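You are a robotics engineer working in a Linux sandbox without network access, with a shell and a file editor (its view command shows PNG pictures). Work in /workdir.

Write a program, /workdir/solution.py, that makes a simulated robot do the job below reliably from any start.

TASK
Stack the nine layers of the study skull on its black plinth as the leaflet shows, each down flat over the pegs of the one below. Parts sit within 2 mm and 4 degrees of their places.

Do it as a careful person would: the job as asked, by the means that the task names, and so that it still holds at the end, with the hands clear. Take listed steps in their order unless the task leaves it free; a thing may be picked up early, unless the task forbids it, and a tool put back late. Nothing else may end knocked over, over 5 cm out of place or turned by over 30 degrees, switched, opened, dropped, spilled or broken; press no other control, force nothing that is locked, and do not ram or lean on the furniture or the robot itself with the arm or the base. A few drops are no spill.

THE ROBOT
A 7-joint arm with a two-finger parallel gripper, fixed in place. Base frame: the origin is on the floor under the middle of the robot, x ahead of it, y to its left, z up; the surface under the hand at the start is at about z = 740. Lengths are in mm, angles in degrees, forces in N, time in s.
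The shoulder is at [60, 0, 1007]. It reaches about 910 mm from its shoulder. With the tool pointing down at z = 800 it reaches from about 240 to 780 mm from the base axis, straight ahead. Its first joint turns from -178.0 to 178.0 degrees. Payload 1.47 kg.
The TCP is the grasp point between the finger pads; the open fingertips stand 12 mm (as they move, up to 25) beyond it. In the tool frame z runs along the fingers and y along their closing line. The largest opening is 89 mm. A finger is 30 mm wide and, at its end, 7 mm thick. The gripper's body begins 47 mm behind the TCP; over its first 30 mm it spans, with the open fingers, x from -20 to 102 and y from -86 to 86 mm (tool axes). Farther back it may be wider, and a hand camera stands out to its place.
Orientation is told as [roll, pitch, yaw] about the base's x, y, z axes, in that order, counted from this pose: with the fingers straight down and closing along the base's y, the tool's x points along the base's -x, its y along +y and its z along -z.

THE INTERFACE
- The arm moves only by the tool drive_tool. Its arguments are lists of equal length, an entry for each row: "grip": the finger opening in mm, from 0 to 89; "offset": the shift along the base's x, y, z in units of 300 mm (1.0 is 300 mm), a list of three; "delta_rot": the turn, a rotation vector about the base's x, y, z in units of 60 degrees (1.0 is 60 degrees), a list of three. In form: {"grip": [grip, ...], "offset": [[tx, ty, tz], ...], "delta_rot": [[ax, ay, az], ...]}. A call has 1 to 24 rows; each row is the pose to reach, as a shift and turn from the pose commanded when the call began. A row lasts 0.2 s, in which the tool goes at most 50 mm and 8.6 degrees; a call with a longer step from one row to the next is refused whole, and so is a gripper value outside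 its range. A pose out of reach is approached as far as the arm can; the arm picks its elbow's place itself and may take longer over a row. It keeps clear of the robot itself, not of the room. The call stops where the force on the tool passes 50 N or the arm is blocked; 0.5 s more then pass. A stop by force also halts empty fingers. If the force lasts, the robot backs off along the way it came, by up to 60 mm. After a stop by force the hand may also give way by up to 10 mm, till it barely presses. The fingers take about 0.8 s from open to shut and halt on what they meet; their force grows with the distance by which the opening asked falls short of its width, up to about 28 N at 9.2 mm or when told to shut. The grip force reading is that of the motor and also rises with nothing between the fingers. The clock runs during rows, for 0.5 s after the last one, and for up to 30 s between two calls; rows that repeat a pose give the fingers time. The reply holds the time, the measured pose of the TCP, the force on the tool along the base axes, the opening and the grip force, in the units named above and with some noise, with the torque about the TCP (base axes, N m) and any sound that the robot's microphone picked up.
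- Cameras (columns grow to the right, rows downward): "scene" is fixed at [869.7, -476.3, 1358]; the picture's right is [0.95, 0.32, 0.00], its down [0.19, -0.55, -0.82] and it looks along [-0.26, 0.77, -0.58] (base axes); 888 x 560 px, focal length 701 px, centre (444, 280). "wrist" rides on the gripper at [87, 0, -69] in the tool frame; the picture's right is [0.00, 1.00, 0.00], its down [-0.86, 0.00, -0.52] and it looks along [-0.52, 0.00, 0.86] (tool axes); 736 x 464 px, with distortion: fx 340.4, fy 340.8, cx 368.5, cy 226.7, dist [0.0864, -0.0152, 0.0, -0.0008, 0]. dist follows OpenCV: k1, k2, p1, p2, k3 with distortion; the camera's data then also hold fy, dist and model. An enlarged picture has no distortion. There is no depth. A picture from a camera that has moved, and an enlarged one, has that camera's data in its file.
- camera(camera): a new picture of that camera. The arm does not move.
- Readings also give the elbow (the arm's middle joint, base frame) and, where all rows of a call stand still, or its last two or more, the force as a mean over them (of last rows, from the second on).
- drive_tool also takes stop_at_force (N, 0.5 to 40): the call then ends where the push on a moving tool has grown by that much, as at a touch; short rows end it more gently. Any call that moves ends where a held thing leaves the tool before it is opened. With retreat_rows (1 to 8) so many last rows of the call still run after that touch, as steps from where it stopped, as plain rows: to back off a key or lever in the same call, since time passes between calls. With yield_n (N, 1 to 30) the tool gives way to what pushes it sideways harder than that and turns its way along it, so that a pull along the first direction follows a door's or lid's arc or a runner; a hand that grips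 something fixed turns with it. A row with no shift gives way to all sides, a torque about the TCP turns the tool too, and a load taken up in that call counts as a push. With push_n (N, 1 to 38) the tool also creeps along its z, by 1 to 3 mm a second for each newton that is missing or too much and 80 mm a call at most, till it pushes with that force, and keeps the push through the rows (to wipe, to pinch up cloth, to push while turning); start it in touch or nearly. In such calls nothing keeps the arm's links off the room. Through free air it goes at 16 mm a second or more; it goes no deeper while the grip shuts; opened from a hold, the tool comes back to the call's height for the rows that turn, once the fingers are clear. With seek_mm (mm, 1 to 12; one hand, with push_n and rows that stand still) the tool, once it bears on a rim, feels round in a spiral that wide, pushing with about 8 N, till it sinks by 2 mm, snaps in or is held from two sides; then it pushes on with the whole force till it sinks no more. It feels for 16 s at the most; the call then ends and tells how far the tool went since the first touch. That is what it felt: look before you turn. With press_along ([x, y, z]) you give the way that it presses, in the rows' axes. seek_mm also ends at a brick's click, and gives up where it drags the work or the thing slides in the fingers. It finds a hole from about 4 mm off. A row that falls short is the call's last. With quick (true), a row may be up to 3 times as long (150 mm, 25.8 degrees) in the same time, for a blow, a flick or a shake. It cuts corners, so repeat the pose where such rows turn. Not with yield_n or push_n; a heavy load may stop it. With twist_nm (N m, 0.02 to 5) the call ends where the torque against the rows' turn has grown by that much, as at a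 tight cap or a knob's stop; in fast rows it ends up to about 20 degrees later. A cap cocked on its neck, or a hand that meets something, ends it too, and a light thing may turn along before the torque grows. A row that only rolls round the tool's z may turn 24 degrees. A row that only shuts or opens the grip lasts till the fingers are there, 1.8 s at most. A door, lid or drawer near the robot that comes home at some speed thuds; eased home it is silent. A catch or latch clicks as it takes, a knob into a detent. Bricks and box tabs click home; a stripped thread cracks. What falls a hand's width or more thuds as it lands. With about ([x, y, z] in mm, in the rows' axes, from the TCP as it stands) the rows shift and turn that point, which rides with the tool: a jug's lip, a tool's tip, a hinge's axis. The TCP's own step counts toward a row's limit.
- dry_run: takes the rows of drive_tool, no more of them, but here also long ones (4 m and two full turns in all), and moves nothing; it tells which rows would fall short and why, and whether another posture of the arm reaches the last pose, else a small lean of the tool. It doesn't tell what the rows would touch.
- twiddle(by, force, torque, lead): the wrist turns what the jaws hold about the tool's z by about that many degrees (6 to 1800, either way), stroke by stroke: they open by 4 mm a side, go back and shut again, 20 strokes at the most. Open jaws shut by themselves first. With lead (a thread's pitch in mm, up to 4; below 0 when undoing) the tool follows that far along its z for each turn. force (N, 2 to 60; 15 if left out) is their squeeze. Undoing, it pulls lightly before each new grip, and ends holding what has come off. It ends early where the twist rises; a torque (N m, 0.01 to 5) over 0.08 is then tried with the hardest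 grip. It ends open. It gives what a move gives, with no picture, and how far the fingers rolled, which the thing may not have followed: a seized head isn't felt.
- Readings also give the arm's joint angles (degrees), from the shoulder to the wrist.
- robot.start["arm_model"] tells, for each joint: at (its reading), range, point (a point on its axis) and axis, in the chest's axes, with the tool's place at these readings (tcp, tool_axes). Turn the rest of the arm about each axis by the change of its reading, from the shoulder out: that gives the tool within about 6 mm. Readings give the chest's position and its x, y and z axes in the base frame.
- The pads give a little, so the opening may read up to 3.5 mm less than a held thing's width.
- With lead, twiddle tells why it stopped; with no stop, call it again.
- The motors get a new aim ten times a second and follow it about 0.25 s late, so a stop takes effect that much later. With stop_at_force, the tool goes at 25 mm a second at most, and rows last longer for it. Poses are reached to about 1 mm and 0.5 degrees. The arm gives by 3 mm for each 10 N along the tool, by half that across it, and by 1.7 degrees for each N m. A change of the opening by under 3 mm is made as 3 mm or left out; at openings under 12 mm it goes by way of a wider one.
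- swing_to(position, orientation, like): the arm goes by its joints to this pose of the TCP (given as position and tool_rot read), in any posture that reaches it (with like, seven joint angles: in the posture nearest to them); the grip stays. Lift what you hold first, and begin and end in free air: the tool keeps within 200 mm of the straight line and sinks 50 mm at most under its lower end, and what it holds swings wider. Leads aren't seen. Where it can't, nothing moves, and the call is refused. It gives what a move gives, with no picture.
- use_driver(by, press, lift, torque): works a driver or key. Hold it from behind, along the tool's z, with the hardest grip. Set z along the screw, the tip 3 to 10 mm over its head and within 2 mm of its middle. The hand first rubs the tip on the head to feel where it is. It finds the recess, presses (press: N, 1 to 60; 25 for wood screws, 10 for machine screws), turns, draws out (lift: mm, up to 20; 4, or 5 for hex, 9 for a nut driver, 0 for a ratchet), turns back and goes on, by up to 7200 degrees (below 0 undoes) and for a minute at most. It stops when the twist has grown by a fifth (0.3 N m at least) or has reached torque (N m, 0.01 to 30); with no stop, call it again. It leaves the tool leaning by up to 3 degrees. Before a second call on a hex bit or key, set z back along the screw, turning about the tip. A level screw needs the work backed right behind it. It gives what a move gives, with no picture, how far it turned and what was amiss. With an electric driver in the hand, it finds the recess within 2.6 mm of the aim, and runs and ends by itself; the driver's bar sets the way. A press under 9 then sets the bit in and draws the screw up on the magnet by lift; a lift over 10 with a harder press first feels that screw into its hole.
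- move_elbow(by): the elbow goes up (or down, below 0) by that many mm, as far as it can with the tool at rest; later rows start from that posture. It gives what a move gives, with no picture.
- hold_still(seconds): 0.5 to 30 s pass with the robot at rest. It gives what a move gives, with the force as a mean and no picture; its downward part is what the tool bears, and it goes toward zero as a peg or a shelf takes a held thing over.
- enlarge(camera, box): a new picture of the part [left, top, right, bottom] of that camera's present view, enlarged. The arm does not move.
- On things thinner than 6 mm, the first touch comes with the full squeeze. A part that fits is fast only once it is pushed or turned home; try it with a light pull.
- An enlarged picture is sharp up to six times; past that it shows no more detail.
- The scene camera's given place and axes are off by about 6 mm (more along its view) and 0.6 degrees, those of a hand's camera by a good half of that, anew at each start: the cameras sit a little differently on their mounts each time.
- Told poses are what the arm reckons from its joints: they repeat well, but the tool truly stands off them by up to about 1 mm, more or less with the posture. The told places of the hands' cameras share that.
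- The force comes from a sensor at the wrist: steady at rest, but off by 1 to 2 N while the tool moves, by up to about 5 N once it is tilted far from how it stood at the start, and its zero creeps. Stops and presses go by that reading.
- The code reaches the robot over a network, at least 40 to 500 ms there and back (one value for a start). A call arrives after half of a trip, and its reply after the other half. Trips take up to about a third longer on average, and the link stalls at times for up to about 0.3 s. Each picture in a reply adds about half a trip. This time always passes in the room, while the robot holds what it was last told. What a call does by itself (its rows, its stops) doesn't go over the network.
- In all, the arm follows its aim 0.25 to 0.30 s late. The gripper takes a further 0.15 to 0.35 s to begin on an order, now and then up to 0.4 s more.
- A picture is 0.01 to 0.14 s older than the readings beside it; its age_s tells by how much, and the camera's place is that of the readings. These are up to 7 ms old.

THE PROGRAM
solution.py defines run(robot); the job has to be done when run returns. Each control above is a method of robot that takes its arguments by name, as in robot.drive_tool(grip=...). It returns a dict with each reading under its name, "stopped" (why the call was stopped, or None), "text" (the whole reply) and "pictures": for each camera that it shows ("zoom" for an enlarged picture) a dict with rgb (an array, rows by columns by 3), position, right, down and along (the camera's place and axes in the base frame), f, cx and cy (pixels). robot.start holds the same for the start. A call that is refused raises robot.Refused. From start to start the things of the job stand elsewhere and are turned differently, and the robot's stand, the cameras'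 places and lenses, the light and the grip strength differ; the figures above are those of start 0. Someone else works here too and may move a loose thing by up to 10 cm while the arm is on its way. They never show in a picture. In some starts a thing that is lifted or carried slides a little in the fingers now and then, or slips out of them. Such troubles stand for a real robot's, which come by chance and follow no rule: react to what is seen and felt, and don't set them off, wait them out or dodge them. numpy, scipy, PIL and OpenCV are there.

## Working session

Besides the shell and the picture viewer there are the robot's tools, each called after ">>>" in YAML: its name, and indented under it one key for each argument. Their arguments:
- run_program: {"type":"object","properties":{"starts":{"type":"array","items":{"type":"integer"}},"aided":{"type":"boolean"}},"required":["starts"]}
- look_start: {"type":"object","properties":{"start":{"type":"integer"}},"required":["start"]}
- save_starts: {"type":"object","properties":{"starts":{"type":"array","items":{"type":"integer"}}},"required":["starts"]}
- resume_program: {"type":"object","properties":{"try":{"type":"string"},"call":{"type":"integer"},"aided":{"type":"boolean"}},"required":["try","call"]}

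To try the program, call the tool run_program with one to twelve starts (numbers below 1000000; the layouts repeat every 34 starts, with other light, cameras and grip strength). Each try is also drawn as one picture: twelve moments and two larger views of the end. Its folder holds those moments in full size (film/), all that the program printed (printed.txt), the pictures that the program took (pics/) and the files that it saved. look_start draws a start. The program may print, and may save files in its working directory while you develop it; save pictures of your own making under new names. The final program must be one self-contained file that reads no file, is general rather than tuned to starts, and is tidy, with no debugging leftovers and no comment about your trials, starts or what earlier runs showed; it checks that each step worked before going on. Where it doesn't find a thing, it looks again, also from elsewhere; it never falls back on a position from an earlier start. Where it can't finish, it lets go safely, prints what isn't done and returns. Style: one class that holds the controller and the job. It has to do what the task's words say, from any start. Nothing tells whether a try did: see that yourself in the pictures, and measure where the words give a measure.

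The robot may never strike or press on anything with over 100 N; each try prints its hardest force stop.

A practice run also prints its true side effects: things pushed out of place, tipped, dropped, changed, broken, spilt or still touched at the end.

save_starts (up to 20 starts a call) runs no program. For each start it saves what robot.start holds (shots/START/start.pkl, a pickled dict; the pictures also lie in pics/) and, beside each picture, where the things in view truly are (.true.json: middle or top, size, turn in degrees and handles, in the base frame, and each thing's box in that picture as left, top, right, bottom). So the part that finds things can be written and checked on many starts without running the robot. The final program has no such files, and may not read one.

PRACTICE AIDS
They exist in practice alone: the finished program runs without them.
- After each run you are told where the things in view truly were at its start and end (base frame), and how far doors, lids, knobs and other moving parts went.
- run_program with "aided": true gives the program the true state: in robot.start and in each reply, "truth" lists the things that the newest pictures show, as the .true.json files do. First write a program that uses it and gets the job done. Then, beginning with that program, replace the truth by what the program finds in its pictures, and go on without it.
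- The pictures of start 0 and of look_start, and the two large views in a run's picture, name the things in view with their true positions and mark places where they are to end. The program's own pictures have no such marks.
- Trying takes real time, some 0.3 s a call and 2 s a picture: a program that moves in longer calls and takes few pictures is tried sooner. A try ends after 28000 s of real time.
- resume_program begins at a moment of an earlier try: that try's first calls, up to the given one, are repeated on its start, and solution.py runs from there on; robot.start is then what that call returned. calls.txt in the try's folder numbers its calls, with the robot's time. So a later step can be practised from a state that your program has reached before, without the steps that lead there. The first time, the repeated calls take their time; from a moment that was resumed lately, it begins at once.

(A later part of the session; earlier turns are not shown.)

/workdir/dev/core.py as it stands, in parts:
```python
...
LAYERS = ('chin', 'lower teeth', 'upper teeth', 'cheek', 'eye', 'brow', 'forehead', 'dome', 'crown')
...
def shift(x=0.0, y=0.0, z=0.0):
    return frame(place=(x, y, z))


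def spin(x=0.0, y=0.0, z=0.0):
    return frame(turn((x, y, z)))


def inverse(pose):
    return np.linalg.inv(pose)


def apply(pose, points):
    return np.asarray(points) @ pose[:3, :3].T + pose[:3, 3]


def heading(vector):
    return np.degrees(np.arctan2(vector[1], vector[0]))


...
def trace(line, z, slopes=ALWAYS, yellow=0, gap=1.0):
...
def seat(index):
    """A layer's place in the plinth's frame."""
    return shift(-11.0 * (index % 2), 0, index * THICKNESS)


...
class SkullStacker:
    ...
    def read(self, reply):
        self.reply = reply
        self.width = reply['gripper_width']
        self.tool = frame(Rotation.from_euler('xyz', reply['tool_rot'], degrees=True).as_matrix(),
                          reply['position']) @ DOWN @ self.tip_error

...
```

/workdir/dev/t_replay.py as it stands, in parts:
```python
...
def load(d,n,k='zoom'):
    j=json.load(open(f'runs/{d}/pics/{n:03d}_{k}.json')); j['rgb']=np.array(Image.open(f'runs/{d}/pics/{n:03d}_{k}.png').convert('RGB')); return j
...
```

>>> run_program:
  starts: [226,227,228,229,230,231,232,233,234,235,236,237]
  aided: true

```text
start 226: the program ran to its end; ended at 698 s after 295 calls; force stops 0; side effects: none; picture: runs/033_start226/film.png
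truly, at the start (base frame, mm): skull plinth middle [533.0, -241.0, 751.0], turned 69.0 degrees; chin layer middle [416.0, -431.0, 757.0], turned -86.0 degrees; lower teeth layer middle [571.0, -42.0, 757.0], turned -89.0 degrees; upper teeth layer middle [595.0, -537.0, 757.0], turned -86.0 degrees; cheek layer middle [591.0, -419.0, 757.0], turned -86.0 degrees; eye layer middle [397.0, -46.0, 757.0], turned -89.0 degrees; brow layer middle [420.0, -549.0, 757.0], turned -86.0 degrees; forehead layer middle [672.0, 89.0, 755.0], turned 102.0 degrees; dome layer middle [350.0, 86.0, 756.0], turned 83.0 degrees; crown layer middle [489.0, 164.0, 754.0], turned 54.0 degrees; skull board middle [484.0, 15.0, 744.0], turned -89.0 degrees; skull leaflet middle [826.0, -253.0, 873.0], turned -86.0 degrees
truly, at the end (base frame, mm): skull plinth middle [533.0, -241.0, 751.0], turned 69.0 degrees; chin layer middle [534.0, -241.0, 765.0], turned 69.0 degrees; lower teeth layer middle [526.0, -239.0, 776.0], turned 69.0 degrees; upper teeth layer middle [522.0, -237.0, 787.0], turned 70.0 degrees; cheek layer middle [518.0, -235.0, 799.0], turned 70.0 degrees; eye layer middle [515.0, -235.0, 810.0], turned 70.0 degrees; brow layer middle [516.0, -235.0, 821.0], turned 70.0 degrees; forehead layer middle [514.0, -233.0, 832.0], turned 70.0 degrees; dome layer middle [517.0, -235.0, 842.0], turned 70.0 degrees; crown layer middle [523.0, -237.0, 860.0], turned 70.0 degrees; skull leaflet middle [826.0, -253.0, 873.0], turned -86.0 degrees; layer board middle [508.0, -484.0, 744.0], turned -86.0 degrees; skull board middle [484.0, 15.0, 744.0], turned -89.0 degrees
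tips 2.72
Trouble: the eye layer has slipped out of the fingers.
Trouble: the eye layer has slipped out of the fingers.
Trouble: the crown layer has slipped out of the fingers.
All nine layers are stacked.
END err [(0.7,0,0),(1.0,0,0),(0.5,0,1),(0.4,0,1),(0.9,0,1),(0.5,0,1),(0.8,0,1),(0.7,0,1),(0.5,0,1)]
real 802 calls 295 clock 697.2 offsets [[0.3,0.2],[-0.8,0.5],[-0.8,-0.1],[-0.7,-0.4],[-0.6,-0.3],[-0.3,-0.1],[0.7,0.6],[-0.5,-1.0],'N',[0.1,0.6],[0.2,-0.7]]

start 227: the program ran to its end; ended at 474 s after 235 calls; force stops 0; side effects: none; picture: runs/033_start227/film.png
truly, at the start (base frame, mm): skull plinth middle [491.0, -131.0, 751.0], turned -96.0 degrees; chin layer middle [392.0, -306.0, 757.0], turned -93.0 degrees; lower teeth layer middle [590.0, 20.0, 757.0], turned -122.0 degrees; upper teeth layer middle [590.0, -467.0, 757.0], turned 129.0 degrees; cheek layer middle [640.0, -315.0, 757.0], turned -82.0 degrees; eye layer middle [374.0, 37.0, 757.0], turned 121.0 degrees; brow layer middle [400.0, -454.0, 757.0], turned 78.0 degrees; forehead layer middle [633.0, 171.0, 757.0], turned 112.0 degrees; dome layer middle [358.0, 159.0, 756.0], turned -90.0 degrees; crown layer middle [402.0, 255.0, 754.0], turned -82.0 degrees; skull board middle [480.0, 100.0, 744.0], turned -90.0 degrees
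truly, at the end (base frame, mm): skull plinth middle [491.0, -131.0, 751.0], turned -96.0 degrees; chin layer middle [490.0, -131.0, 765.0], turned -95.0 degrees; lower teeth layer middle [497.0, -131.0, 776.0], turned -96.0 degrees; upper teeth layer middle [502.0, -132.0, 787.0], turned -96.0 degrees; cheek layer middle [507.0, -132.0, 799.0], turned -96.0 degrees; eye layer middle [510.0, -132.0, 810.0], turned -96.0 degrees; brow layer middle [508.0, -133.0, 821.0], turned -95.0 degrees; forehead layer middle [511.0, -133.0, 832.0], turned -95.0 degrees; dome layer middle [509.0, -133.0, 842.0], turned -95.0 degrees; crown layer middle [502.0, -132.0, 860.0], turned -95.0 degrees; skull board middle [480.0, 100.0, 744.0], turned -90.0 degrees; layer board middle [478.0, -369.0, 744.0], turned -93.0 degrees; skull leaflet middle [844.0, -137.0, 873.0], turned -85.0 degrees
tips 0.3
All nine layers are stacked.
END err [(0.5,0,1),(0.8,0,0),(0.2,0,0),(0.7,0,0),(1.0,0,0),(0.9,0,1),(0.9,0,1),(0.3,0,1),(0.2,0,1)]
real 514 calls 235 clock 474.0 offsets [[-0.6,0.3],[-0.4,-0.6],[-0.2,0.2],[-0.0,-0.1],[0.3,0.1],[-0.3,0.1],[0.3,0.1],[0.6,0.5],[0.3,0.1]]

start 228: the program ran to its end; ended at 503 s after 246 calls; force stops 0; side effects: none; picture: runs/033_start228/film.png
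truly, at the start (base frame, mm): skull plinth middle [618.0, 262.0, 751.0], turned -52.0 degrees; chin layer middle [629.0, 48.0, 757.0], turned 46.0 degrees; lower teeth layer middle [565.0, 474.0, 757.0], turned -62.0 degrees; upper teeth layer middle [865.0, 85.0, 757.0], turned 119.0 degrees; cheek layer middle [766.0, 181.0, 757.0], turned -44.0 degrees; eye layer middle [438.0, 301.0, 757.0], turned -52.0 degrees; brow layer middle [727.0, -31.0, 757.0], turned -44.0 degrees; forehead layer middle [439.0, 606.0, 757.0], turned -105.0 degrees; dome layer middle [230.0, 442.0, 754.0], turned -87.0 degrees; crown layer middle [376.0, 467.0, 762.0], turned -49.0 degrees; layer board middle [748.0, 76.0, 744.0], turned -44.0 degrees
truly, at the end (base frame, mm): skull plinth middle [618.0, 262.0, 751.0], turned -52.0 degrees; chin layer middle [616.0, 261.0, 765.0], turned -52.0 degrees; lower teeth layer middle [622.0, 266.0, 776.0], turned -52.0 degrees; upper teeth layer middle [626.0, 269.0, 787.0], turned -52.0 degrees; cheek layer middle [630.0, 271.0, 799.0], turned -52.0 degrees; eye layer middle [632.0, 274.0, 810.0], turned -52.0 degrees; brow layer middle [631.0, 273.0, 821.0], turned -52.0 degrees; forehead layer middle [634.0, 275.0, 832.0], turned -51.0 degrees; dome layer middle [631.0, 273.0, 842.0], turned -51.0 degrees; crown layer middle [626.0, 269.0, 860.0], turned -51.0 degrees; skull leaflet middle [818.0, 499.0, 873.0], turned -44.0 degrees; layer board middle [748.0, 76.0, 744.0], turned -44.0 degrees; skull board middle [420.0, 427.0, 744.0], turned -49.0 degrees
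tips -0.24
Trouble: the cheek layer has slipped out of the fingers.
Trouble: the crown layer has slipped out of the fingers.
All nine layers are stacked.
END err [(0.8,0,0),(1.1,0,0),(0.8,0,0),(0.9,0,0),(0.9,0,0),(1.2,0,0),(0.6,0,1),(1.0,0,1),(0.8,0,1)]
real 539 calls 246 clock 502.4 offsets [[-0.8,0.3],[-0.0,-0.2],[0.2,-0.1],[0.5,0.1],[-0.6,-0.1],[0.9,-0.3],[-0.2,0.4],[0.3,0.3],[-0.4,-0.4]]

start 229: the program ran to its end; ended at 459 s after 206 calls; force stops 0; side effects: none; picture: runs/033_start229/film.png
truly, at the start (base frame, mm): skull plinth middle [547.0, 351.0, 751.0], turned -39.0 degrees; chin layer middle [547.0, 101.0, 757.0], turned -42.0 degrees; lower teeth layer middle [420.0, 485.0, 757.0], turned -46.0 degrees; upper teeth layer middle [750.0, 150.0, 757.0], turned -42.0 degrees; cheek layer middle [694.0, 251.0, 757.0], turned -46.0 degrees; eye layer middle [305.0, 349.0, 757.0], turned -179.0 degrees; brow layer middle [653.0, 23.0, 757.0], turned -105.0 degrees; forehead layer middle [404.0, 660.0, 755.0], turned -5.0 degrees; dome layer middle [143.0, 464.0, 756.0], turned 157.0 degrees; crown layer middle [276.0, 549.0, 762.0], turned -63.0 degrees; layer board middle [650.0, 127.0, 744.0], turned -42.0 degrees; skull board middle [317.0, 468.0, 744.0], turned -46.0 degrees; skull leaflet middle [723.0, 531.0, 873.0], turned -54.0 degrees
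truly, at the end (base frame, mm): skull plinth middle [547.0, 351.0, 751.0], turned -39.0 degrees; chin layer middle [546.0, 350.0, 765.0], turned -39.0 degrees; lower teeth layer middle [551.0, 357.0, 776.0], turned -39.0 degrees; upper teeth layer middle [553.0, 360.0, 787.0], turned -39.0 degrees; cheek layer middle [556.0, 364.0, 799.0], turned -39.0 degrees; eye layer middle [558.0, 366.0, 810.0], turned -39.0 degrees; brow layer middle [557.0, 366.0, 821.0], turned -39.0 degrees; forehead layer middle [559.0, 368.0, 832.0], turned -39.0 degrees; dome layer middle [557.0, 366.0, 842.0], turned -39.0 degrees; crown layer middle [552.0, 360.0, 860.0], turned -38.0 degrees; skull leaflet middle [723.0, 531.0, 873.0], turned -54.0 degrees; layer board middle [650.0, 127.0, 744.0], turned -42.0 degrees; skull board middle [317.0, 468.0, 744.0], turned -46.0 degrees
tips 0.51
All nine layers are stacked.
END err [(0.2,0,0),(1.0,0,0),(1.1,0,0),(1.2,0,0),(0.9,0,0),(1.7,0,0),(1.4,0,0),(1.7,0,0),(2.1,0,1)]
real 492 calls 206 clock 458.0 offsets [[-0.6,0.3],[0.4,-0.2],[-0.6,-0.1],[-0.3,-0.3],[0.2,-0.5],[-0.3,-0.4],[-0.2,0.5],[-0.5,-0.6],[0.3,-1.0]]

start 230: the program ran to its end; ended at 567 s after 251 calls; force stops 0; side effects: none; picture: runs/033_start230/film.png
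truly, at the start (base frame, mm): skull plinth middle [533.0, -148.0, 751.0], turned -93.0 degrees; chin layer middle [392.0, -311.0, 757.0], turned -90.0 degrees; lower teeth layer middle [589.0, 55.0, 757.0], turned -98.0 degrees; upper teeth layer middle [640.0, -459.0, 757.0], turned 174.0 degrees; cheek layer middle [615.0, -318.0, 757.0], turned -92.0 degrees; eye layer middle [409.0, 26.0, 757.0], turned -98.0 degrees; brow layer middle [374.0, -450.0, 757.0], turned 163.0 degrees; forehead layer middle [667.0, 224.0, 757.0], turned -153.0 degrees; dome layer middle [348.0, 247.0, 756.0], turned 80.0 degrees; crown layer middle [523.0, 210.0, 762.0], turned -165.0 degrees; skull board middle [512.0, 126.0, 744.0], turned -98.0 degrees; yellow t-shirt middle [582.0, 434.0, 775.0], its own corners (two of the hem, then the upper outer ends) [[557.0, 494.0, 741.0], [604.0, 443.0, 741.0], [570.0, 330.0, 742.0], [542.0, 410.0, 741.0]], the middle of its top edge [561.0, 418.0, 817.0], 17% lying open
truly, at the end (base frame, mm): skull plinth middle [533.0, -148.0, 751.0], turned -93.0 degrees; chin layer middle [531.0, -148.0, 765.0], turned -93.0 degrees; lower teeth layer middle [539.0, -148.0, 776.0], turned -93.0 degrees; upper teeth layer middle [544.0, -148.0, 787.0], turned -93.0 degrees; cheek layer middle [549.0, -148.0, 799.0], turned -92.0 degrees; eye layer middle [552.0, -148.0, 810.0], turned -93.0 degrees; brow layer middle [550.0, -148.0, 821.0], turned -92.0 degrees; forehead layer middle [553.0, -149.0, 832.0], turned -92.0 degrees; dome layer middle [550.0, -148.0, 842.0], turned -92.0 degrees; crown layer middle [544.0, -148.0, 860.0], turned -92.0 degrees; skull leaflet middle [840.0, -147.0, 873.0], turned -83.0 degrees; layer board middle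 [480.0, -370.0, 744.0], turned -90.0 degrees; skull board middle [512.0, 126.0, 744.0], turned -98.0 degrees
tips -0.45
Trouble: the upper teeth layer has slipped out of the fingers.
Trouble: the eye layer has slipped out of the fingers.
Trouble: the crown layer has slipped out of the fingers.
All nine layers are stacked.
END err [(0.5,0,0),(0.6,0,0),(0.6,0,0),(0.9,0,1),(1.0,0,0),(1.4,0,1),(1.0,0,1),(1.2,0,1),(0.6,0,1)]
real 613 calls 251 clock 566.1 offsets [[-0.7,0.4],[0.2,0.3],[0.3,-0.1],[-0.1,-0.8],[-0.1,-0.2],[-0.2,0.2],[0.2,-0.3],[0.4,0.1],[-0.2,0.3]]

start 231: the program ran to its end; ended at 582 s after 269 calls; force stops 0; side effects: none; picture: runs/033_start231/film.png
truly, at the start (base frame, mm): skull plinth middle [520.0, 146.0, 751.0], turned 129.0 degrees; chin layer middle [643.0, 60.0, 757.0], turned -49.0 degrees; lower teeth layer middle [479.0, 399.0, 757.0], turned -47.0 degrees; upper teeth layer middle [850.0, 84.0, 757.0], turned -49.0 degrees; cheek layer middle [776.0, 175.0, 757.0], turned -49.0 degrees; eye layer middle [392.0, 278.0, 757.0], turned 46.0 degrees; brow layer middle [730.0, -54.0, 757.0], turned 150.0 degrees; forehead layer middle [392.0, 582.0, 755.0], turned 33.0 degrees; dome layer middle [246.0, 344.0, 756.0], turned -47.0 degrees; crown layer middle [301.0, 520.0, 754.0], turned -37.0 degrees; skull board middle [375.0, 384.0, 744.0], turned -47.0 degrees
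truly, at the end (base frame, mm): skull plinth middle [520.0, 146.0, 751.0], turned 129.0 degrees; chin layer middle [521.0, 147.0, 765.0], turned 129.0 degrees; lower teeth layer middle [515.0, 142.0, 776.0], turned 129.0 degrees; upper teeth layer middle [511.0, 139.0, 787.0], turned 129.0 degrees; cheek layer middle [508.0, 136.0, 799.0], turned 129.0 degrees; eye layer middle [505.0, 134.0, 810.0], turned 129.0 degrees; brow layer middle [506.0, 135.0, 821.0], turned 129.0 degrees; forehead layer middle [503.0, 133.0, 832.0], turned 130.0 degrees; dome layer middle [506.0, 134.0, 842.0], turned 130.0 degrees; crown layer middle [511.0, 139.0, 860.0], turned 130.0 degrees; layer board middle [748.0, 73.0, 744.0], turned -49.0 degrees; skull board middle [375.0, 384.0, 744.0], turned -47.0 degrees
tips 0.57
All nine layers are stacked.
END err [(0.2,0,0),(0.1,0,0),(0.3,0,0),(0.3,0,0),(0.5,0,0),(0.3,0,0),(0.7,0,1),(0.8,0,1),(0.3,0,1)]
real 649 calls 269 clock 581.2 offsets [[0.3,0.1],[0.5,-0.6],[0.6,-0.4],[1.3,-0.3],'N',[0.5,0.1],[-0.6,0.1],[1.1,-0.3],'N',[-0.2,0.5],[1.0,-0.9],'N',[-0.3,0.4],[-0.1,-0.5],[-0.5,-0.2]]

start 232: the program ran to its end; ended at 580 s after 273 calls; force stops 0; side effects: none; picture: runs/033_start232/film.png
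truly, at the start (base frame, mm): skull plinth middle [520.0, 237.0, 751.0], turned -57.0 degrees; chin layer middle [577.0, 65.0, 757.0], turned -45.0 degrees; lower teeth layer middle [489.0, 443.0, 757.0], turned 156.0 degrees; upper teeth layer middle [783.0, 103.0, 757.0], turned -45.0 degrees; cheek layer middle [702.0, 189.0, 757.0], turned -45.0 degrees; eye layer middle [344.0, 315.0, 757.0], turned -128.0 degrees; brow layer middle [658.0, -21.0, 757.0], turned -45.0 degrees; forehead layer middle [361.0, 629.0, 754.0], turned 97.0 degrees; dome layer middle [148.0, 414.0, 754.0], turned 38.0 degrees; crown layer middle [249.0, 445.0, 762.0], turned 139.0 degrees; layer board middle [681.0, 85.0, 744.0], turned -45.0 degrees
truly, at the end (base frame, mm): skull plinth middle [520.0, 237.0, 751.0], turned -57.0 degrees; chin layer middle [519.0, 236.0, 765.0], turned -57.0 degrees; lower teeth layer middle [525.0, 240.0, 776.0], turned -57.0 degrees; upper teeth layer middle [529.0, 243.0, 787.0], turned -57.0 degrees; cheek layer middle [533.0, 246.0, 799.0], turned -57.0 degrees; eye layer middle [535.0, 248.0, 810.0], turned -57.0 degrees; brow layer middle [534.0, 247.0, 821.0], turned -56.0 degrees; forehead layer middle [537.0, 248.0, 832.0], turned -56.0 degrees; dome layer middle [534.0, 247.0, 842.0], turned -56.0 degrees; crown layer middle [528.0, 243.0, 860.0], turned -56.0 degrees; layer board middle [681.0, 85.0, 744.0], turned -45.0 degrees; skull board middle [339.0, 410.0, 744.0], turned -45.0 degrees; skull leaflet middle [801.0, 461.0, 873.0], turned -54.0 degrees
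tips -0.16
Trouble: the dome layer has slipped out of the fingers.
Trouble: the crown layer has slipped out of the fingers.
Trouble: the fingers did not get hold of the crown layer.
Trouble: the crown layer has slipped out of the fingers.
All nine layers are stacked.
END err [(0.3,0,0),(0.7,0,0),(0.4,0,0),(0.5,0,0),(1.1,0,0),(1.1,0,1),(0.8,0,1),(1.0,0,1),(1.4,0,1)]
real 600 calls 273 clock 579.9 offsets [[-0.7,0.4],[-0.2,0.1],[-0.3,-0.3],[0.6,-0.2],[0.5,0.1],[-0.5,0.3],[0.5,0.3],[-0.2,-0.2],[0.4,-0.2]]

start 233: the program ran to its end; ended at 491 s after 242 calls; force stops 0; side effects: none; picture: runs/033_start233/film.png
truly, at the start (base frame, mm): skull plinth middle [390.0, -94.0, 751.0], turned 92.0 degrees; chin layer middle [319.0, -256.0, 757.0], turned 96.0 degrees; lower teeth layer middle [594.0, 104.0, 757.0], turned 16.0 degrees; upper teeth layer middle [550.0, -389.0, 757.0], turned 8.0 degrees; cheek layer middle [523.0, -255.0, 757.0], turned -89.0 degrees; eye layer middle [323.0, 69.0, 757.0], turned 121.0 degrees; brow layer middle [349.0, -408.0, 757.0], turned -110.0 degrees; forehead layer middle [527.0, 266.0, 757.0], turned 165.0 degrees; dome layer middle [306.0, 217.0, 756.0], turned -90.0 degrees; crown layer middle [339.0, 309.0, 754.0], turned -65.0 degrees; skull board middle [427.0, 157.0, 744.0], turned -90.0 degrees; skull leaflet middle [783.0, -72.0, 873.0], turned -86.0 degrees; layer board middle [435.0, -315.0, 744.0], turned -89.0 degrees
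truly, at the end (base frame, mm): skull plinth middle [390.0, -94.0, 751.0], turned 92.0 degrees; chin layer middle [391.0, -94.0, 765.0], turned 92.0 degrees; lower teeth layer middle [384.0, -94.0, 776.0], turned 92.0 degrees; upper teeth layer middle [379.0, -94.0, 787.0], turned 92.0 degrees; cheek layer middle [374.0, -95.0, 799.0], turned 92.0 degrees; eye layer middle [371.0, -95.0, 810.0], turned 92.0 degrees; brow layer middle [372.0, -95.0, 821.0], turned 92.0 degrees; forehead layer middle [369.0, -95.0, 832.0], turned 92.0 degrees; dome layer middle [373.0, -95.0, 842.0], turned 93.0 degrees; crown layer middle [379.0, -94.0, 860.0], turned 93.0 degrees; layer board middle [435.0, -315.0, 744.0], turned -89.0 degrees; skull board middle [427.0, 157.0, 744.0], turned -90.0 degrees
tips 0.4
All nine layers are stacked.
END err [(0.5,0,0),(0.5,0,0),(0.4,0,0),(0.5,0,0),(0.5,0,0),(0.4,0,0),(0.3,0,0),(0.9,0,1),(0.4,0,1)]
real 551 calls 242 clock 490.5 offsets [[0.3,0.2],[-0.4,-0.0],[-0.0,0.5],[0.9,0.4],[0.3,0.7],[0.5,0.4],[-0.6,-1.1],'N',[0.6,0.3],[0.0,-0.6],[-0.1,0.0]]

start 234: the program ran to its end; ended at 536 s after 265 calls; force stops 0; side effects: none; picture: runs/033_start234/film.png
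truly, at the start (base frame, mm): skull plinth middle [570.0, 303.0, 751.0], turned 144.0 degrees; chin layer middle [568.0, 57.0, 757.0], turned -45.0 degrees; lower teeth layer middle [451.0, 421.0, 757.0], turned 160.0 degrees; upper teeth layer middle [852.0, 134.0, 757.0], turned 21.0 degrees; cheek layer middle [692.0, 182.0, 757.0], turned -45.0 degrees; eye layer middle [244.0, 330.0, 757.0], turned 71.0 degrees; brow layer middle [647.0, -55.0, 757.0], turned 43.0 degrees; forehead layer middle [416.0, 629.0, 754.0], turned 1.0 degrees; dome layer middle [147.0, 424.0, 754.0], turned -36.0 degrees; crown layer middle [275.0, 514.0, 762.0], turned 80.0 degrees; skull board middle [337.0, 424.0, 744.0], turned -45.0 degrees
truly, at the end (base frame, mm): skull plinth middle [570.0, 303.0, 751.0], turned 144.0 degrees; chin layer middle [571.0, 304.0, 765.0], turned 144.0 degrees; lower teeth layer middle [566.0, 298.0, 776.0], turned 144.0 degrees; upper teeth layer middle [563.0, 294.0, 787.0], turned 144.0 degrees; cheek layer middle [561.0, 290.0, 799.0], turned 144.0 degrees; eye layer middle [559.0, 287.0, 810.0], turned 144.0 degrees; brow layer middle [560.0, 288.0, 821.0], turned 144.0 degrees; forehead layer middle [558.0, 286.0, 832.0], turned 144.0 degrees; dome layer middle [560.0, 289.0, 842.0], turned 144.0 degrees; crown layer middle [565.0, 295.0, 860.0], turned 145.0 degrees; skull leaflet middle [712.0, 490.0, 873.0], turned -38.0 degrees; layer board middle [672.0, 78.0, 744.0], turned -45.0 degrees; skull board middle [337.0, 424.0, 744.0], turned -45.0 degrees
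tips 0.34
All nine layers are stacked.
END err [(0.2,0,0),(0.3,0,0),(0.4,0,0),(0.4,0,0),(0.9,0,0),(0.7,0,0),(0.3,0,0),(0.6,0,0),(1.9,0,1)]
real 624 calls 265 clock 536.0 offsets [[-0.2,0.2],[0.5,-0.6],[0.7,-0.3],[1.1,0.1],'N',[0.5,0.5],[0.2,0.4],[-0.0,-0.3],[0.6,-0.1],[-1.2,-0.3],'N',[-0.2,-0.5],[-1.4,-0.6],'N',[0.1,-0.8]]

start 235: the program ran to its end; ended at 604 s after 296 calls; force stops 0; side effects: none; picture: runs/033_start235/film.png
truly, at the start (base frame, mm): skull plinth middle [487.0, -296.0, 751.0], turned 90.0 degrees; chin layer middle [432.0, -488.0, 757.0], turned -86.0 degrees; lower teeth layer middle [557.0, -132.0, 757.0], turned 136.0 degrees; upper teeth layer middle [611.0, -595.0, 757.0], turned -86.0 degrees; cheek layer middle [607.0, -477.0, 757.0], turned -86.0 degrees; eye layer middle [385.0, -131.0, 757.0], turned 32.0 degrees; brow layer middle [435.0, -606.0, 757.0], turned -86.0 degrees; forehead layer middle [671.0, 36.0, 755.0], turned -18.0 degrees; dome layer middle [347.0, 15.0, 756.0], turned 106.0 degrees; crown layer middle [483.0, 79.0, 760.0], turned 110.0 degrees
truly, at the end (base frame, mm): skull plinth middle [487.0, -296.0, 751.0], turned 90.0 degrees; chin layer middle [488.0, -296.0, 765.0], turned 90.0 degrees; lower teeth layer middle [481.0, -296.0, 776.0], turned 90.0 degrees; upper teeth layer middle [476.0, -296.0, 787.0], turned 90.0 degrees; cheek layer middle [471.0, -296.0, 799.0], turned 90.0 degrees; eye layer middle [468.0, -296.0, 810.0], turned 90.0 degrees; brow layer middle [469.0, -296.0, 821.0], turned 90.0 degrees; forehead layer middle [466.0, -296.0, 832.0], turned 90.0 degrees; dome layer middle [469.0, -296.0, 842.0], turned 91.0 degrees; crown layer middle [476.0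, -296.0, 860.0], turned 91.0 degrees; skull board middle [473.0, -50.0, 744.0], turned -96.0 degrees; layer board middle [523.0, -542.0, 744.0], turned -86.0 degrees; skull leaflet middle [840.0, -298.0, 873.0], turned -86.0 degrees
tips 0.42
Trouble: the upper teeth layer has slipped out of the fingers.
Trouble: the brow layer has slipped out of the fingers.
Trouble: the dome layer has slipped out of the fingers.
All nine layers are stacked.
END err [(0.5,0,0),(0.5,0,0),(0.2,0,0),(0.2,0,0),(0.3,0,0),(0.0,0,0),(0.0,0,0),(0.2,0,1),(0.2,0,1)]
real 664 calls 296 clock 603.6 offsets [[0.4,0.2],[-0.6,-0.5],[-0.5,0.7],[0.9,-0.9],'N',[0.0,-0.3],[0.8,-0.2],[0.0,-0.3],[-0.1,-0.2],[0.4,-0.1],[-0.3,-0.0]]

start 236: the program ran to its end; ended at 3831 s after 1318 calls; force stops 0; side effects: none; picture: runs/033_start236/film.png
truly, at the start (base frame, mm): skull plinth middle [507.0, -283.0, 751.0], turned -12.0 degrees; chin layer middle [358.0, -463.0, 757.0], turned -89.0 degrees; lower teeth layer middle [562.0, -83.0, 757.0], turned 106.0 degrees; upper teeth layer middle [597.0, -597.0, 757.0], turned -10.0 degrees; cheek layer middle [534.0, -459.0, 757.0], turned -89.0 degrees; eye layer middle [400.0, -71.0, 757.0], turned -81.0 degrees; brow layer middle [356.0, -580.0, 757.0], turned -89.0 degrees; forehead layer middle [547.0, 105.0, 757.0], turned -88.0 degrees; dome layer middle [299.0, 80.0, 756.0], turned 83.0 degrees; crown layer middle [430.0, 111.0, 759.0], turned 150.0 degrees; skull board middle [429.0, -27.0, 744.0], turned -85.0 degrees; skull leaflet middle [781.0, -271.0, 873.0], turned -92.0 degrees; layer board middle [447.0, -520.0, 744.0], turned -89.0 degrees
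truly, at the end (base frame, mm): skull plinth middle [507.0, -283.0, 751.0], turned -12.0 degrees; chin layer middle [506.0, -284.0, 765.0], turned -12.0 degrees; lower teeth layer middle [508.0, -277.0, 776.0], turned -12.0 degrees; upper teeth layer middle [509.0, -272.0, 787.0], turned -12.0 degrees; cheek layer middle [510.0, -267.0, 799.0], turned -12.0 degrees; eye layer middle [510.0, -264.0, 810.0], turned -12.0 degrees; brow layer middle [510.0, -265.0, 821.0], turned -12.0 degrees; forehead layer middle [511.0, -262.0, 832.0], turned -12.0 degrees; dome layer middle [341.0, -238.0, 748.0], turned -177.0 degrees; crown layer middle [430.0, 111.0, 759.0], turned 150.0 degrees
tips -0.49
Trouble: the dome layer has slipped out of the fingers.
Trouble: not found: dome.
Trouble: the hand could not be brought to the dome layer.
Trouble: not found: dome.
Trouble: not found: dome.
Trouble: the hand could not be brought to the dome layer.
Trouble: not found: dome.
Trouble: not found: dome.
Trouble: not found: dome.
Trouble: not found: dome.
Giving up. Not stacked: dome, crown.
END err [(0.8,0,0),(0.5,0,0),(0.3,0,0),(0.6,0,0),(1.1,0,0),(0.8,0,0),(0.6,0,0),(171.9,-94,-165),(391.2,-101,162)]
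real 3111 calls 1318 clock 3830.5 offsets [[-0.4,0.4],[0.2,0.1],[0.3,0.6],[-0.1,0.8],[-0.8,0.4],[-0.3,-0.5],[-0.1,0.1]]

start 237: the program ran to its end; ended at 482 s after 233 calls; force stops 0; side effects: none; picture: runs/033_start237/film.png
truly, at the start (base frame, mm): skull plinth middle [574.0, 352.0, 751.0], turned 152.0 degrees; chin layer middle [532.0, 93.0, 757.0], turned -45.0 degrees; lower teeth layer middle [434.0, 498.0, 757.0], turned 5.0 degrees; upper teeth layer middle [794.0, 155.0, 757.0], turned 66.0 degrees; cheek layer middle [657.0, 217.0, 757.0], turned -45.0 degrees; eye layer middle [291.0, 283.0, 757.0], turned 151.0 degrees; brow layer middle [665.0, 16.0, 757.0], turned 155.0 degrees; forehead layer middle [338.0, 665.0, 754.0], turned 65.0 degrees; dome layer middle [133.0, 452.0, 755.0], turned 54.0 degrees; crown layer middle [244.0, 493.0, 762.0], turned -176.0 degrees; skull board middle [304.0, 445.0, 744.0], turned -45.0 degrees; layer board middle [636.0, 113.0, 744.0], turned -45.0 degrees
truly, at the end (base frame, mm): skull plinth middle [574.0, 353.0, 751.0], turned 152.0 degrees; chin layer middle [575.0, 354.0, 765.0], turned 152.0 degrees; lower teeth layer middle [571.0, 347.0, 776.0], turned 152.0 degrees; upper teeth layer middle [569.0, 343.0, 787.0], turned 152.0 degrees; cheek layer middle [566.0, 338.0, 799.0], turned 152.0 degrees; eye layer middle [565.0, 336.0, 810.0], turned 152.0 degrees; brow layer middle [566.0, 337.0, 821.0], turned 152.0 degrees; forehead layer middle [564.0, 334.0, 832.0], turned 152.0 degrees; dome layer middle [566.0, 337.0, 842.0], turned 152.0 degrees; crown layer middle [569.0, 343.0, 860.0], turned 153.0 degrees; skull leaflet middle [721.0, 537.0, 873.0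], turned -46.0 degrees; layer board middle [636.0, 113.0, 744.0], turned -45.0 degrees; skull board middle [304.0, 445.0, 744.0], turned -45.0 degrees
tips 0.3
Trouble: the lower teeth layer has slipped out of the fingers.
All nine layers are stacked.
END err [(0.4,0,0),(0.3,0,0),(0.3,0,0),(1.2,0,0),(0.5,0,0),(0.5,0,0),(0.5,0,0),(0.5,0,0),(0.3,0,1)]
real 543 calls 233 clock 482.1 offsets [[0.6,-0.2],[0.8,-0.0],[-0.7,-0.3],[-0.1,0.1],[0.0,-0.0],[0.0,0.0],[-0.0,0.1],[0.4,-0.3],[0.0,-0.2]]
```

```bash
cd /workdir && grep -n -A16 "PICK dome" runs/033_start236/trace.txt | head -40 | cut -c1-210; grep -h "T moved" runs/033*/trace.txt | awk '$NF>20' | cut -c1-140; cat dev/t_slips.py | head -20
```

```text
257:PICK dome
258-   . 198 drive 21 441.1 [299.1, 76.0, 818.9] [1.2, 16.6, 173.0] F [0.1, 0.5, -0.1] w 18.4 ff 0.0 q [33, -42, -20, 181, -44, 31, 60]  mean force: [0.29, 0.69, -0.25]
259- M 56 sight dome sup 1.00 sc 0.86 vs guess [4.39, 5.04, 4.21][0.99, -0.15, 0.25] z 747.98 tilt 0.60
260- HOLD x 12.418925439074783 pitch 16 open 18 cost 19.7 firm True direct True r/roll [256. -25.]
261-   . 200 drive 4 442.8 [303.9, 78.5, 796.4] [0.1, 16.3, 172.9] F [0.2, 0.6, 0.0] w 18.4 ff 0.0 q [28, -30, -19, 180, -50, 19, 64]  mean force: [0.24, 0.53, -0.07]
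262-   . 201 drive 15 446.5 [304.1, 79.4, 780.7] [0.4, 16.6, 173.0] F [0.1, 0.9, -0.1] w 18.4 ff 0.2 q [22, -22, -14, 179, -59, 11, 72]  mean force: [0.08, 0.85, 0.08]
263- feel_down left -0.29 xy [0.01 0.31]
264-   . 202 drive 1 447.8 [304.1, 79.4, 780.7] [0.4, 16.6, 173.0] F [0.1, 0.9, 0.4] w 14.0 ff 21.2 q [22, -22, -14, 179, -59, 11, 72]  mean force: [0.07, 0.85, 0.15]
265-   . 203 drive 6 449.6 [304.1, 79.4, 795.2] [0.4, 16.6, 173.0] F [0.2, 0.6, -0.6] w 14.0 ff 20.6 q [27, -29, -18, 180, -51, 18, 65]  mean force: [0.1, 0.56, -0.74]
266-   . 204 drive 21 453.8 [396.6, -247.1, 930.7] [0.1, 16.1, 76.7] F [0.7, 0.4, 0.1] w 0.0 ff 15.3 q [4, -12, -32, 136, -28, 54, 92] stopped in row 19: the held thing left the tool; the commanded pose is now 
267-   . 205 drive 1 455.0 [396.6, -246.9, 930.8] [0.1, 16.1, 76.7] F [0.4, 0.6, 0.2] w 18.0 ff 0.1 q [4, -12, -32, 136, -28, 54, 92]  mean force: [0.55, 0.56, 0.18]
268-   T moved dome [381.0, -214.0, 782.0] 85.0 -> [341.0, -238.0, 748.0] -177.0 171
269-TROUBLE
270-   . 206 drive 6 456.9 [396.3, -246.7, 955.7] [0.1, 16.1, 76.7] F [0.5, 0.5, 0.2] w 18.0 ff 0.0 q [4, -14, -31, 133, -27, 58, 91]  mean force: [0.4, 0.45, 0.23]
271-LOCATE dome
272-   . 207 drive 9 459.3 [406.6, -254.1, 1079.4] [-0.2, 0.0, 76.6] F [0.6, 0.3, 0.0] w 18.0 ff 0.0 q [5, -12, -36, 109, -7, 81, 74]  mean force: [0.47, 0.41, -0.11]
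273-   . 208 swing 0 461.0 [406.6, -253.8, 1079.0] [-0.2, -0.1, 76.6] F [0.5, 0.2, -0.2] w 18.0 ff 0.0 q [-36, -10, -1, 109, 0, 80, 67]  
--
300:PICK dome
301-   . 232 drive 20 541.0 [358.0, -243.4, 827.2] [12.0, 16.2, 96.0] F [0.3, 0.5, 0.4] w 18.0 ff 0.0 q [-29, -1, -2, 145, -32, 41, 80]  mean force: [0.42, 0.36, 0.44]
302- M 62 sight dome NONE
303-LOCATE dome
304-   . 234 drive 18 545.5 [342.2, -239.3, 944.0] [0.0, -0.1, 139.8] F [0.8, 0.4, 0.2] w 88.4 ff 0.1 q [-22, -18, -17, 139, -6, 59, 5]  mean force: [0.84, 0.28, -0.02]
305- M 63 locate dome NONE
306-   . 236 drive 20 556.2 [342.0, -239.1, 944.3] [0.0, -0.1, -120.1] F [0.5, 0.3, 0.0] w 88.4 ff 0.0 q [-7, -21, -31, 139, -12, 60, -90]  mean force: [0.55, 0.26, -0.07]
307- M 64 locate dome NONE
308-   . 238 drive 22 567.5 [342.4, -238.9, 943.7] [0.0, 0.0, 95.0] F [0.7, 0.3, -0.1] w 88.4 ff 0.0 q [-29, -18, -11, 139, -4, 59, 48]  
309-   . 239 drive 12 570.6 [342.3, -238.7, 944.1] [-0.1, 0.0, 39.6] F [0.3, 0.5, 0.1] w 88.4 ff 0.0 q [-36, -18, -4, 139, -1, 59, 101]  mean force: [0.37, 0.42, 0.05]
310- M 65 locate dome NONE
311-   . 241 drive 22 582.0 [438.2, -237.1, 1130.2] [-3.4, 37.9, 142.1] F [0.1, 1.1, 0.2] w 88.4 ff 0.0 q [-15, -34, -14, 136, -15, 40, 16]  
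312-   . 242 drive 5 583.7 [443.7, -236.0, 1139.3] [0.0, 40.1, 148.2] F [-0.1, 0.7, -0.3] w 88.4 ff 0.1 q [-14, -35, -14, 136, -16, 38, 12]  mean force: [-0.04, 0.87, -0.2]
313-SURVEY {'dome': 0.65}
314-   . 244 drive 13 587.5 [273.6, -396.6, 1139.3] [-0.2, 33.9, 118.6] F [0.4, 0.7, 0.3] w 88.4 ff 0.0 q [-31, -33, -24, 130, -22, 49, 16]  mean force: [0.43, 0.64, 0.26]
315-SURVEY {'dome': 0.65}
316-   . 246 drive 20 592.7 [510.4, -12.8, 1139.5] [0.4, 34.2, 178.5] F [0.2, 0.6, -0.1] w 88.4 ff 0.1 q [5, -30, -5, 131, -5, 46, 4]  mean force: [0.14, 0.7, -0.25]
--
354:PICK dome
355-   . 281 drive 20 692.9 [357.5, -243.2, 827.9] [11.8, 16.5, 96.4] F [0.8, 0.5, 0.2] w 18.0 ff 0.0 q [-16, -1, -15, 145, -33, 41, 80]  mean force: [0.89, 0.24, 0.28]
356- M 69 sight dome NONE
357-LOCATE dome
   T moved dome [381.0, -214.0, 782.0] 85.0 -> [341.0, -238.0, 748.0] -177.0 171
import glob,re,numpy as np,sys,pickle
n=0;runs=0
for d in sorted(glob.glob('runs/*/trace.txt')):
    if int(d[5:8])<int(sys.argv[1]): continue
    L=open(d).read().split('\n'); runs+=1
    try: R=pickle.load(open(d.replace('trace.txt','rec.pkl'),'rb')); P=[r['found'] for r in R if r['name'] in('plinth','pegs') and r['found'] is not None][-1][:2,3]
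    except Exception: continue
    lastw=0; name=''
    for i,l in enumerate(L):
        if l.startswith('PICK'): name=l[5:]
        if 'held thing left' in l and not any(x.startswith('FAULT') for x in L[i-4:i]) and 'held thing left' not in ''.join(L[i-2:i]):
            p=np.array(eval(re.search(r'(\[.*?\])',l).group(1))); prev=[x for x in L[:i] if not x.startswith('   .') and not x.startswith('   T')][-1]
            k=sum(1 for x in L[L.index(prev,max(i-12,0)) if prev in L[max(i-12,0):i] else i:i] if x.startswith('   .'))
            print(d[5:-10],name,'rows',l.split()[3],re.search(r'in row (\d+)',l).group(1),'dist',round(np.linalg.norm(p[:2]-P)),'z',p[2],'after',prev[:28],'+',k); n+=1
print(n,runs)
```

View /workdir/runs/033_start236/film.png

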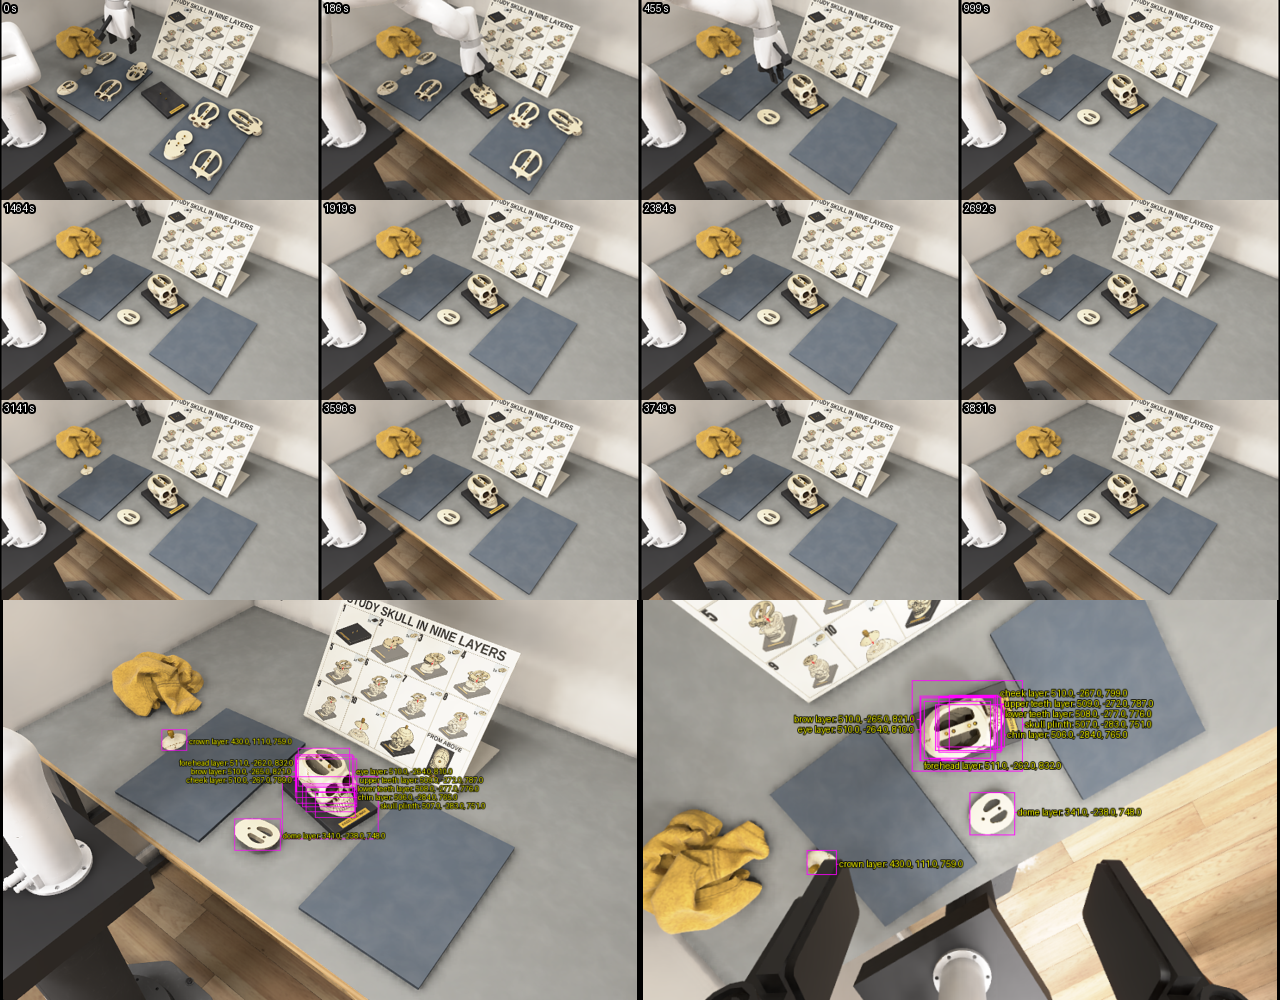

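```bash
cd /workdir && cat > dev/t_bias3.py <<'E'
import sys,glob,pickle,re,numpy as np
sys.path.insert(0,'dev')
from core import *
C=dict(zip(LAYERS,(8.5,11.5,-4.2,2.2,-11.7,0,-14,.2,-4.2)))
H=np.array([11.2*(i+1) for i in range(8)]+[112.])
rows=[]
for d in sorted(sum((glob.glob(f'runs/{n}_*') for n in sys.argv[1:]),[])):
    try:
        if 'All nine' not in open(d+'/printed.txt').read(): continue
        rec=pickle.load(open(d+'/rec.pkl','rb'))
    except Exception as e: continue
    tr=open(d+'/trace.txt').read(); m={}
    for n,x,y in re.findall(r'SEATED (.*?) True \[(.*?), (.*?),',tr): m[n]=(float(x),float(y))
    e=[]
    for i,n in enumerate(LAYERS):
        k=[k for k,r in enumerate(rec) if r['who']=='match_on_pegs' and r['name']==n][-1]
        T=rec[k]['truth']; p=T['plinth']
        P=shift(*p['centre'][:2])@spin(z=p['yaw']-90)@shift(-7)
        e.append(apply(inverse(P@seat(i)@shift(C[n])),T[n]['centre'])[:2])
    view=heading((inverse(P)@rec[k]['tool'])[:3,0]); az=heading(P[:3,3]-[60,0,0]); 
    r=np.array(e)-np.array([m[n] for n in LAYERS]); b,a=np.polyfit(H,r,1)
    mo=re.findall(r'MOUNT (.*)',tr)[-1]
    print(d[5:],'view',round(view),'r',round(np.hypot(*P[:2,3])),'a',a.round(1),'slope*100',(100*b).round(1),'crown',(r[8]-a-b*112).round(1),mo)
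    rows.append((r,np.cos(np.radians(view)),b*100,apply(spin(z=heading(P[:3,0])-az),[*(b*100),0])[:2]))
R=np.array([r[0] for r in rows]); S=np.array([r[1] for r in rows]); B=np.array([r[2] for r in rows])
R0=R-R[:,:3].mean(1,keepdims=True)
print('mean',R.mean(0).round(2).tolist())
for s in (1,-1):
    k=S*s>0; print(s,k.sum(),R[k].mean(0).round(2).tolist(),'slope',B[k].mean(0).round(2),B[k].std(0).round(2))
print('radial frame',np.mean([r[3] for r in rows],0).round(2),np.std([r[3] for r in rows],0).round(2))
E
python3 dev/t_bias3.py 025 027 029 033
```

```text
025_start17 view -1 r 496 a [-0.8  0.2] slope*100 [ 0.7 -0.2] crown [ 0.1 -0.1] [-2.15, 1.67, -2.18][-0.36, -0.14, -0.14]
025_start18 view -180 r 644 a [ 0.7 -0.3] slope*100 [-0.3  0.5] crown [0.3 0.2] [-0.09, 0.89, 2.09][-0.05, -0.42, -0.13]
025_start20 view 180 r 603 a [ 0.6 -0.4] slope*100 [0. 0.] crown [ 0.1 -0.3] [3.41, -0.92, -0.95][0.12, 0.02, -0.2]
025_start23 view 179 r 501 a [ 0.6 -0.3] slope*100 [-0.5  0.8] crown [ 0.3 -0.5] [-0.81, 0.75, 2.32][-0.36, 0.01, 0.51]
025_start25 view -180 r 657 a [ 0.1 -0.1] slope*100 [-0.3  0.7] crown [ 0.3 -0. ] [0.45, -0.96, -2.69][-0.39, -0.08, -0.06]
025_start28 view 180 r 578 a [ 0.6 -0. ] slope*100 [-0.1 -0.3] crown [-0.2  0. ] [-0.82, -0.46, 5.11][-0.37, -0.13, -0.53]
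025_start31 view -1 r 564 a [-0.4  0.5] slope*100 [ 0.  -0.3] crown [ 0.3 -0.1] [1.38, 2.42, 4.9][0.09, -0.09, 0.04]
025_start38 view -179 r 558 a [-0.  -0.2] slope*100 [1.  0.1] crown [-0.   0.3] [-0.75, 2.73, -2.68][-0.01, -0.19, 0.06]
025_start45 view 180 r 483 a [0.4 0.7] slope*100 [-0.3 -0.5] crown [-0.2 -0.2] [1.67, 1.28, -1.98][0.05, -0.03, 0.56]
025_start50 view -179 r 671 a [-0.3 -0.6] slope*100 [0.4 0.1] crown [0.  0.1] [3.33, -2.35, -0.46][0.17, -0.12, 0.02]
027_start100 view 0 r 579 a [-0.2 -0.7] slope*100 [ 0.3 -0. ] crown [ 0.6 -0.1] [4.87, 2.11, -3.05][-0.21, -0.41, -0.2]
027_start101 view 1 r 667 a [-0.  -0.3] slope*100 [0.5 0.6] crown [0.2 0.2] [3.29, 0.96, 0.79][0.12, 0.11, 0.18]
027_start102 view -180 r 693 a [ 0.2 -0.5] slope*100 [-0.5  0.9] crown [ 0.4 -0.1] [3.64, -2.92, -7.62][0.11, -0.17, -0.47]
027_start103 view 0 r 652 a [-0.5 -0.3] slope*100 [ 0.4 -0.3] crown [0.8 0.1] [3.16, 1.55, -0.67][0.11, -0.11, -0.06]
027_start104 view 180 r 674 a [-0.3  0.1] slope*100 [ 0.5 -0.1] crown [ 0.3 -0.1] [5.22, 2.54, -4.26][-0.27, 0.05, 0.19]
027_start105 view 0 r 569 a [-0.   0.2] slope*100 [-0.2  0.5] crown [ 0.3 -0.1] [1.08, -3.65, 6.83][0.36, -0.55, -0.26]
027_start106 view -178 r 559 a [0.5 0.6] slope*100 [ 0.2 -0.5] crown [0.1 0. ] [2.03, 1.59, -0.99][-0.23, -0.14, -0.22]
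027_start107 view 0 r 692 a [-0.2  0.1] slope*100 [-0.  0.] crown [0.2 0.1] [0.81, 2.12, 1.31][0.24, 0.04, -0.55]
027_start108 view -180 r 492 a [0. 0.] slope*100 [-0.2  0.1] crown [-0.1  0.1] [2.63, -0.79, -6.44][0.03, -0.12, -0.1]
027_start109 view -180 r 547 a [0.1 0.4] slope*100 [ 0.3 -0.2] crown [ 0.1 -0.1] [-5.04, 3.36, 3.3][-0.27, 0.32, 0.16]
027_start110 view 180 r 520 a [ 0.4 -0.3] slope*100 [0.5 0.2] crown [0.1 0.2] [3.44, -4.4, -7.17][0.1, -0.41, 0.13]
027_start111 view -180 r 535 a [0.6 0.3] slope*100 [-0.5 -0.1] crown [-0.2 -0.1] [3.4, 3.23, -2.42][0.24, 0.16, -0.46]
029_start216 view -180 r 433 a [ 0.2 -0.1] slope*100 [-0.4  0.7] crown [-0.   0.3] [0.06, -0.34, 4.41][-0.09, 0.02, -0.13]
033_start226 view 0 r 578 a [ 0.4 -0.6] slope*100 [-0.3  0.9] crown [0.2 0.5] [-2.88, 0.67, 2.67][0.02, 0.05, 0.28]
033_start227 view -179 r 515 a [ 0.5 -0.4] slope*100 [-0.6 -0.1] crown [0.  0.2] [-0.38, -0.97, 0.23][-0.24, 0.23, 0.06]
033_start228 view -179 r 678 a [ 0.7 -0.5] slope*100 [0.4 0.2] crown [-0.2  0.1] [0.11, 4.77, -2.87][0.27, 0.34, -0.15]
033_start229 view 180 r 657 a [ 0.3 -0.4] slope*100 [ 0.2 -0.5] crown [0.2 0.1] [0.27, -4.01, 5.78][0.07, 0.1, 0.02]
033_start230 view -179 r 560 a [ 0.8 -0.4] slope*100 [-0.4 -0.6] crown [0.1 0.2] [-2.49, 1.5, 5.08][-0.1, 0.13, 0.03]
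033_start231 view 1 r 534 a [-0.6  0.1] slope*100 [0.5 0.1] crown [0.4 0.3] [-1.76, -0.42, 6.13][0.25, 0.04, 0.49]
033_start232 view -179 r 578 a [0.6 0.2] slope*100 [-0.  -0.7] crown [0.2 0.1] [1.81, 2.51, -3.53][0.02, -0.07, 0.12]
033_start233 view 1 r 394 a [-0.1 -0.1] slope*100 [-0.2  0.5] crown [ 0.6 -0. ] [-3.38, -1.2, 2.75][0.23, 0.26, 0.45]
033_start234 view 0 r 639 a [-0.7  0.2] slope*100 [ 1.5 -0.3] crown [0.8 0.2] [1.57, 0.87, 0.44][0.26, 0.12, 0.0]
033_start235 view 0 r 564 a [-0.1  0.2] slope*100 [ 0.1 -0.1] crown [ 0.5 -0.1] [3.5, 3.69, 2.4][-0.4, 0.14, 0.11]
033_start237 view 0 r 668 a [-0.9 -0.3] slope*100 [0.6 0.1] crown [0.2 0.2] [-1.36, -0.19, 3.08][-0.27, 0.03, -0.17]
mean [[0.08, -0.08], [0.3, 0.04], [0.21, -0.05], [0.06, 0.06], [-0.08, -0.28], [0.14, -0.33], [0.09, 0.11], [0.09, 0.05], [0.39, 0.04]]
1 13 [[-0.22, -0.04], [-0.12, 0.09], [-0.03, -0.09], [-0.33, 0.17], [-0.34, -0.21], [-0.26, -0.24], [-0.22, 0.15], [-0.26, 0.07], [0.41, 0.15]] slope [0.3  0.12] [0.47 0.37]
-1 21 [[0.26, -0.11], [0.56, 0.01], [0.36, -0.03], [0.31, -0.0], [0.09, -0.33], [0.39, -0.39], [0.28, 0.08], [0.31, 0.04], [0.39, -0.02]] slope [-0.03  0.05] [0.42 0.46]
radial frame [0.13 0.06] [0.45 0.44]
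```

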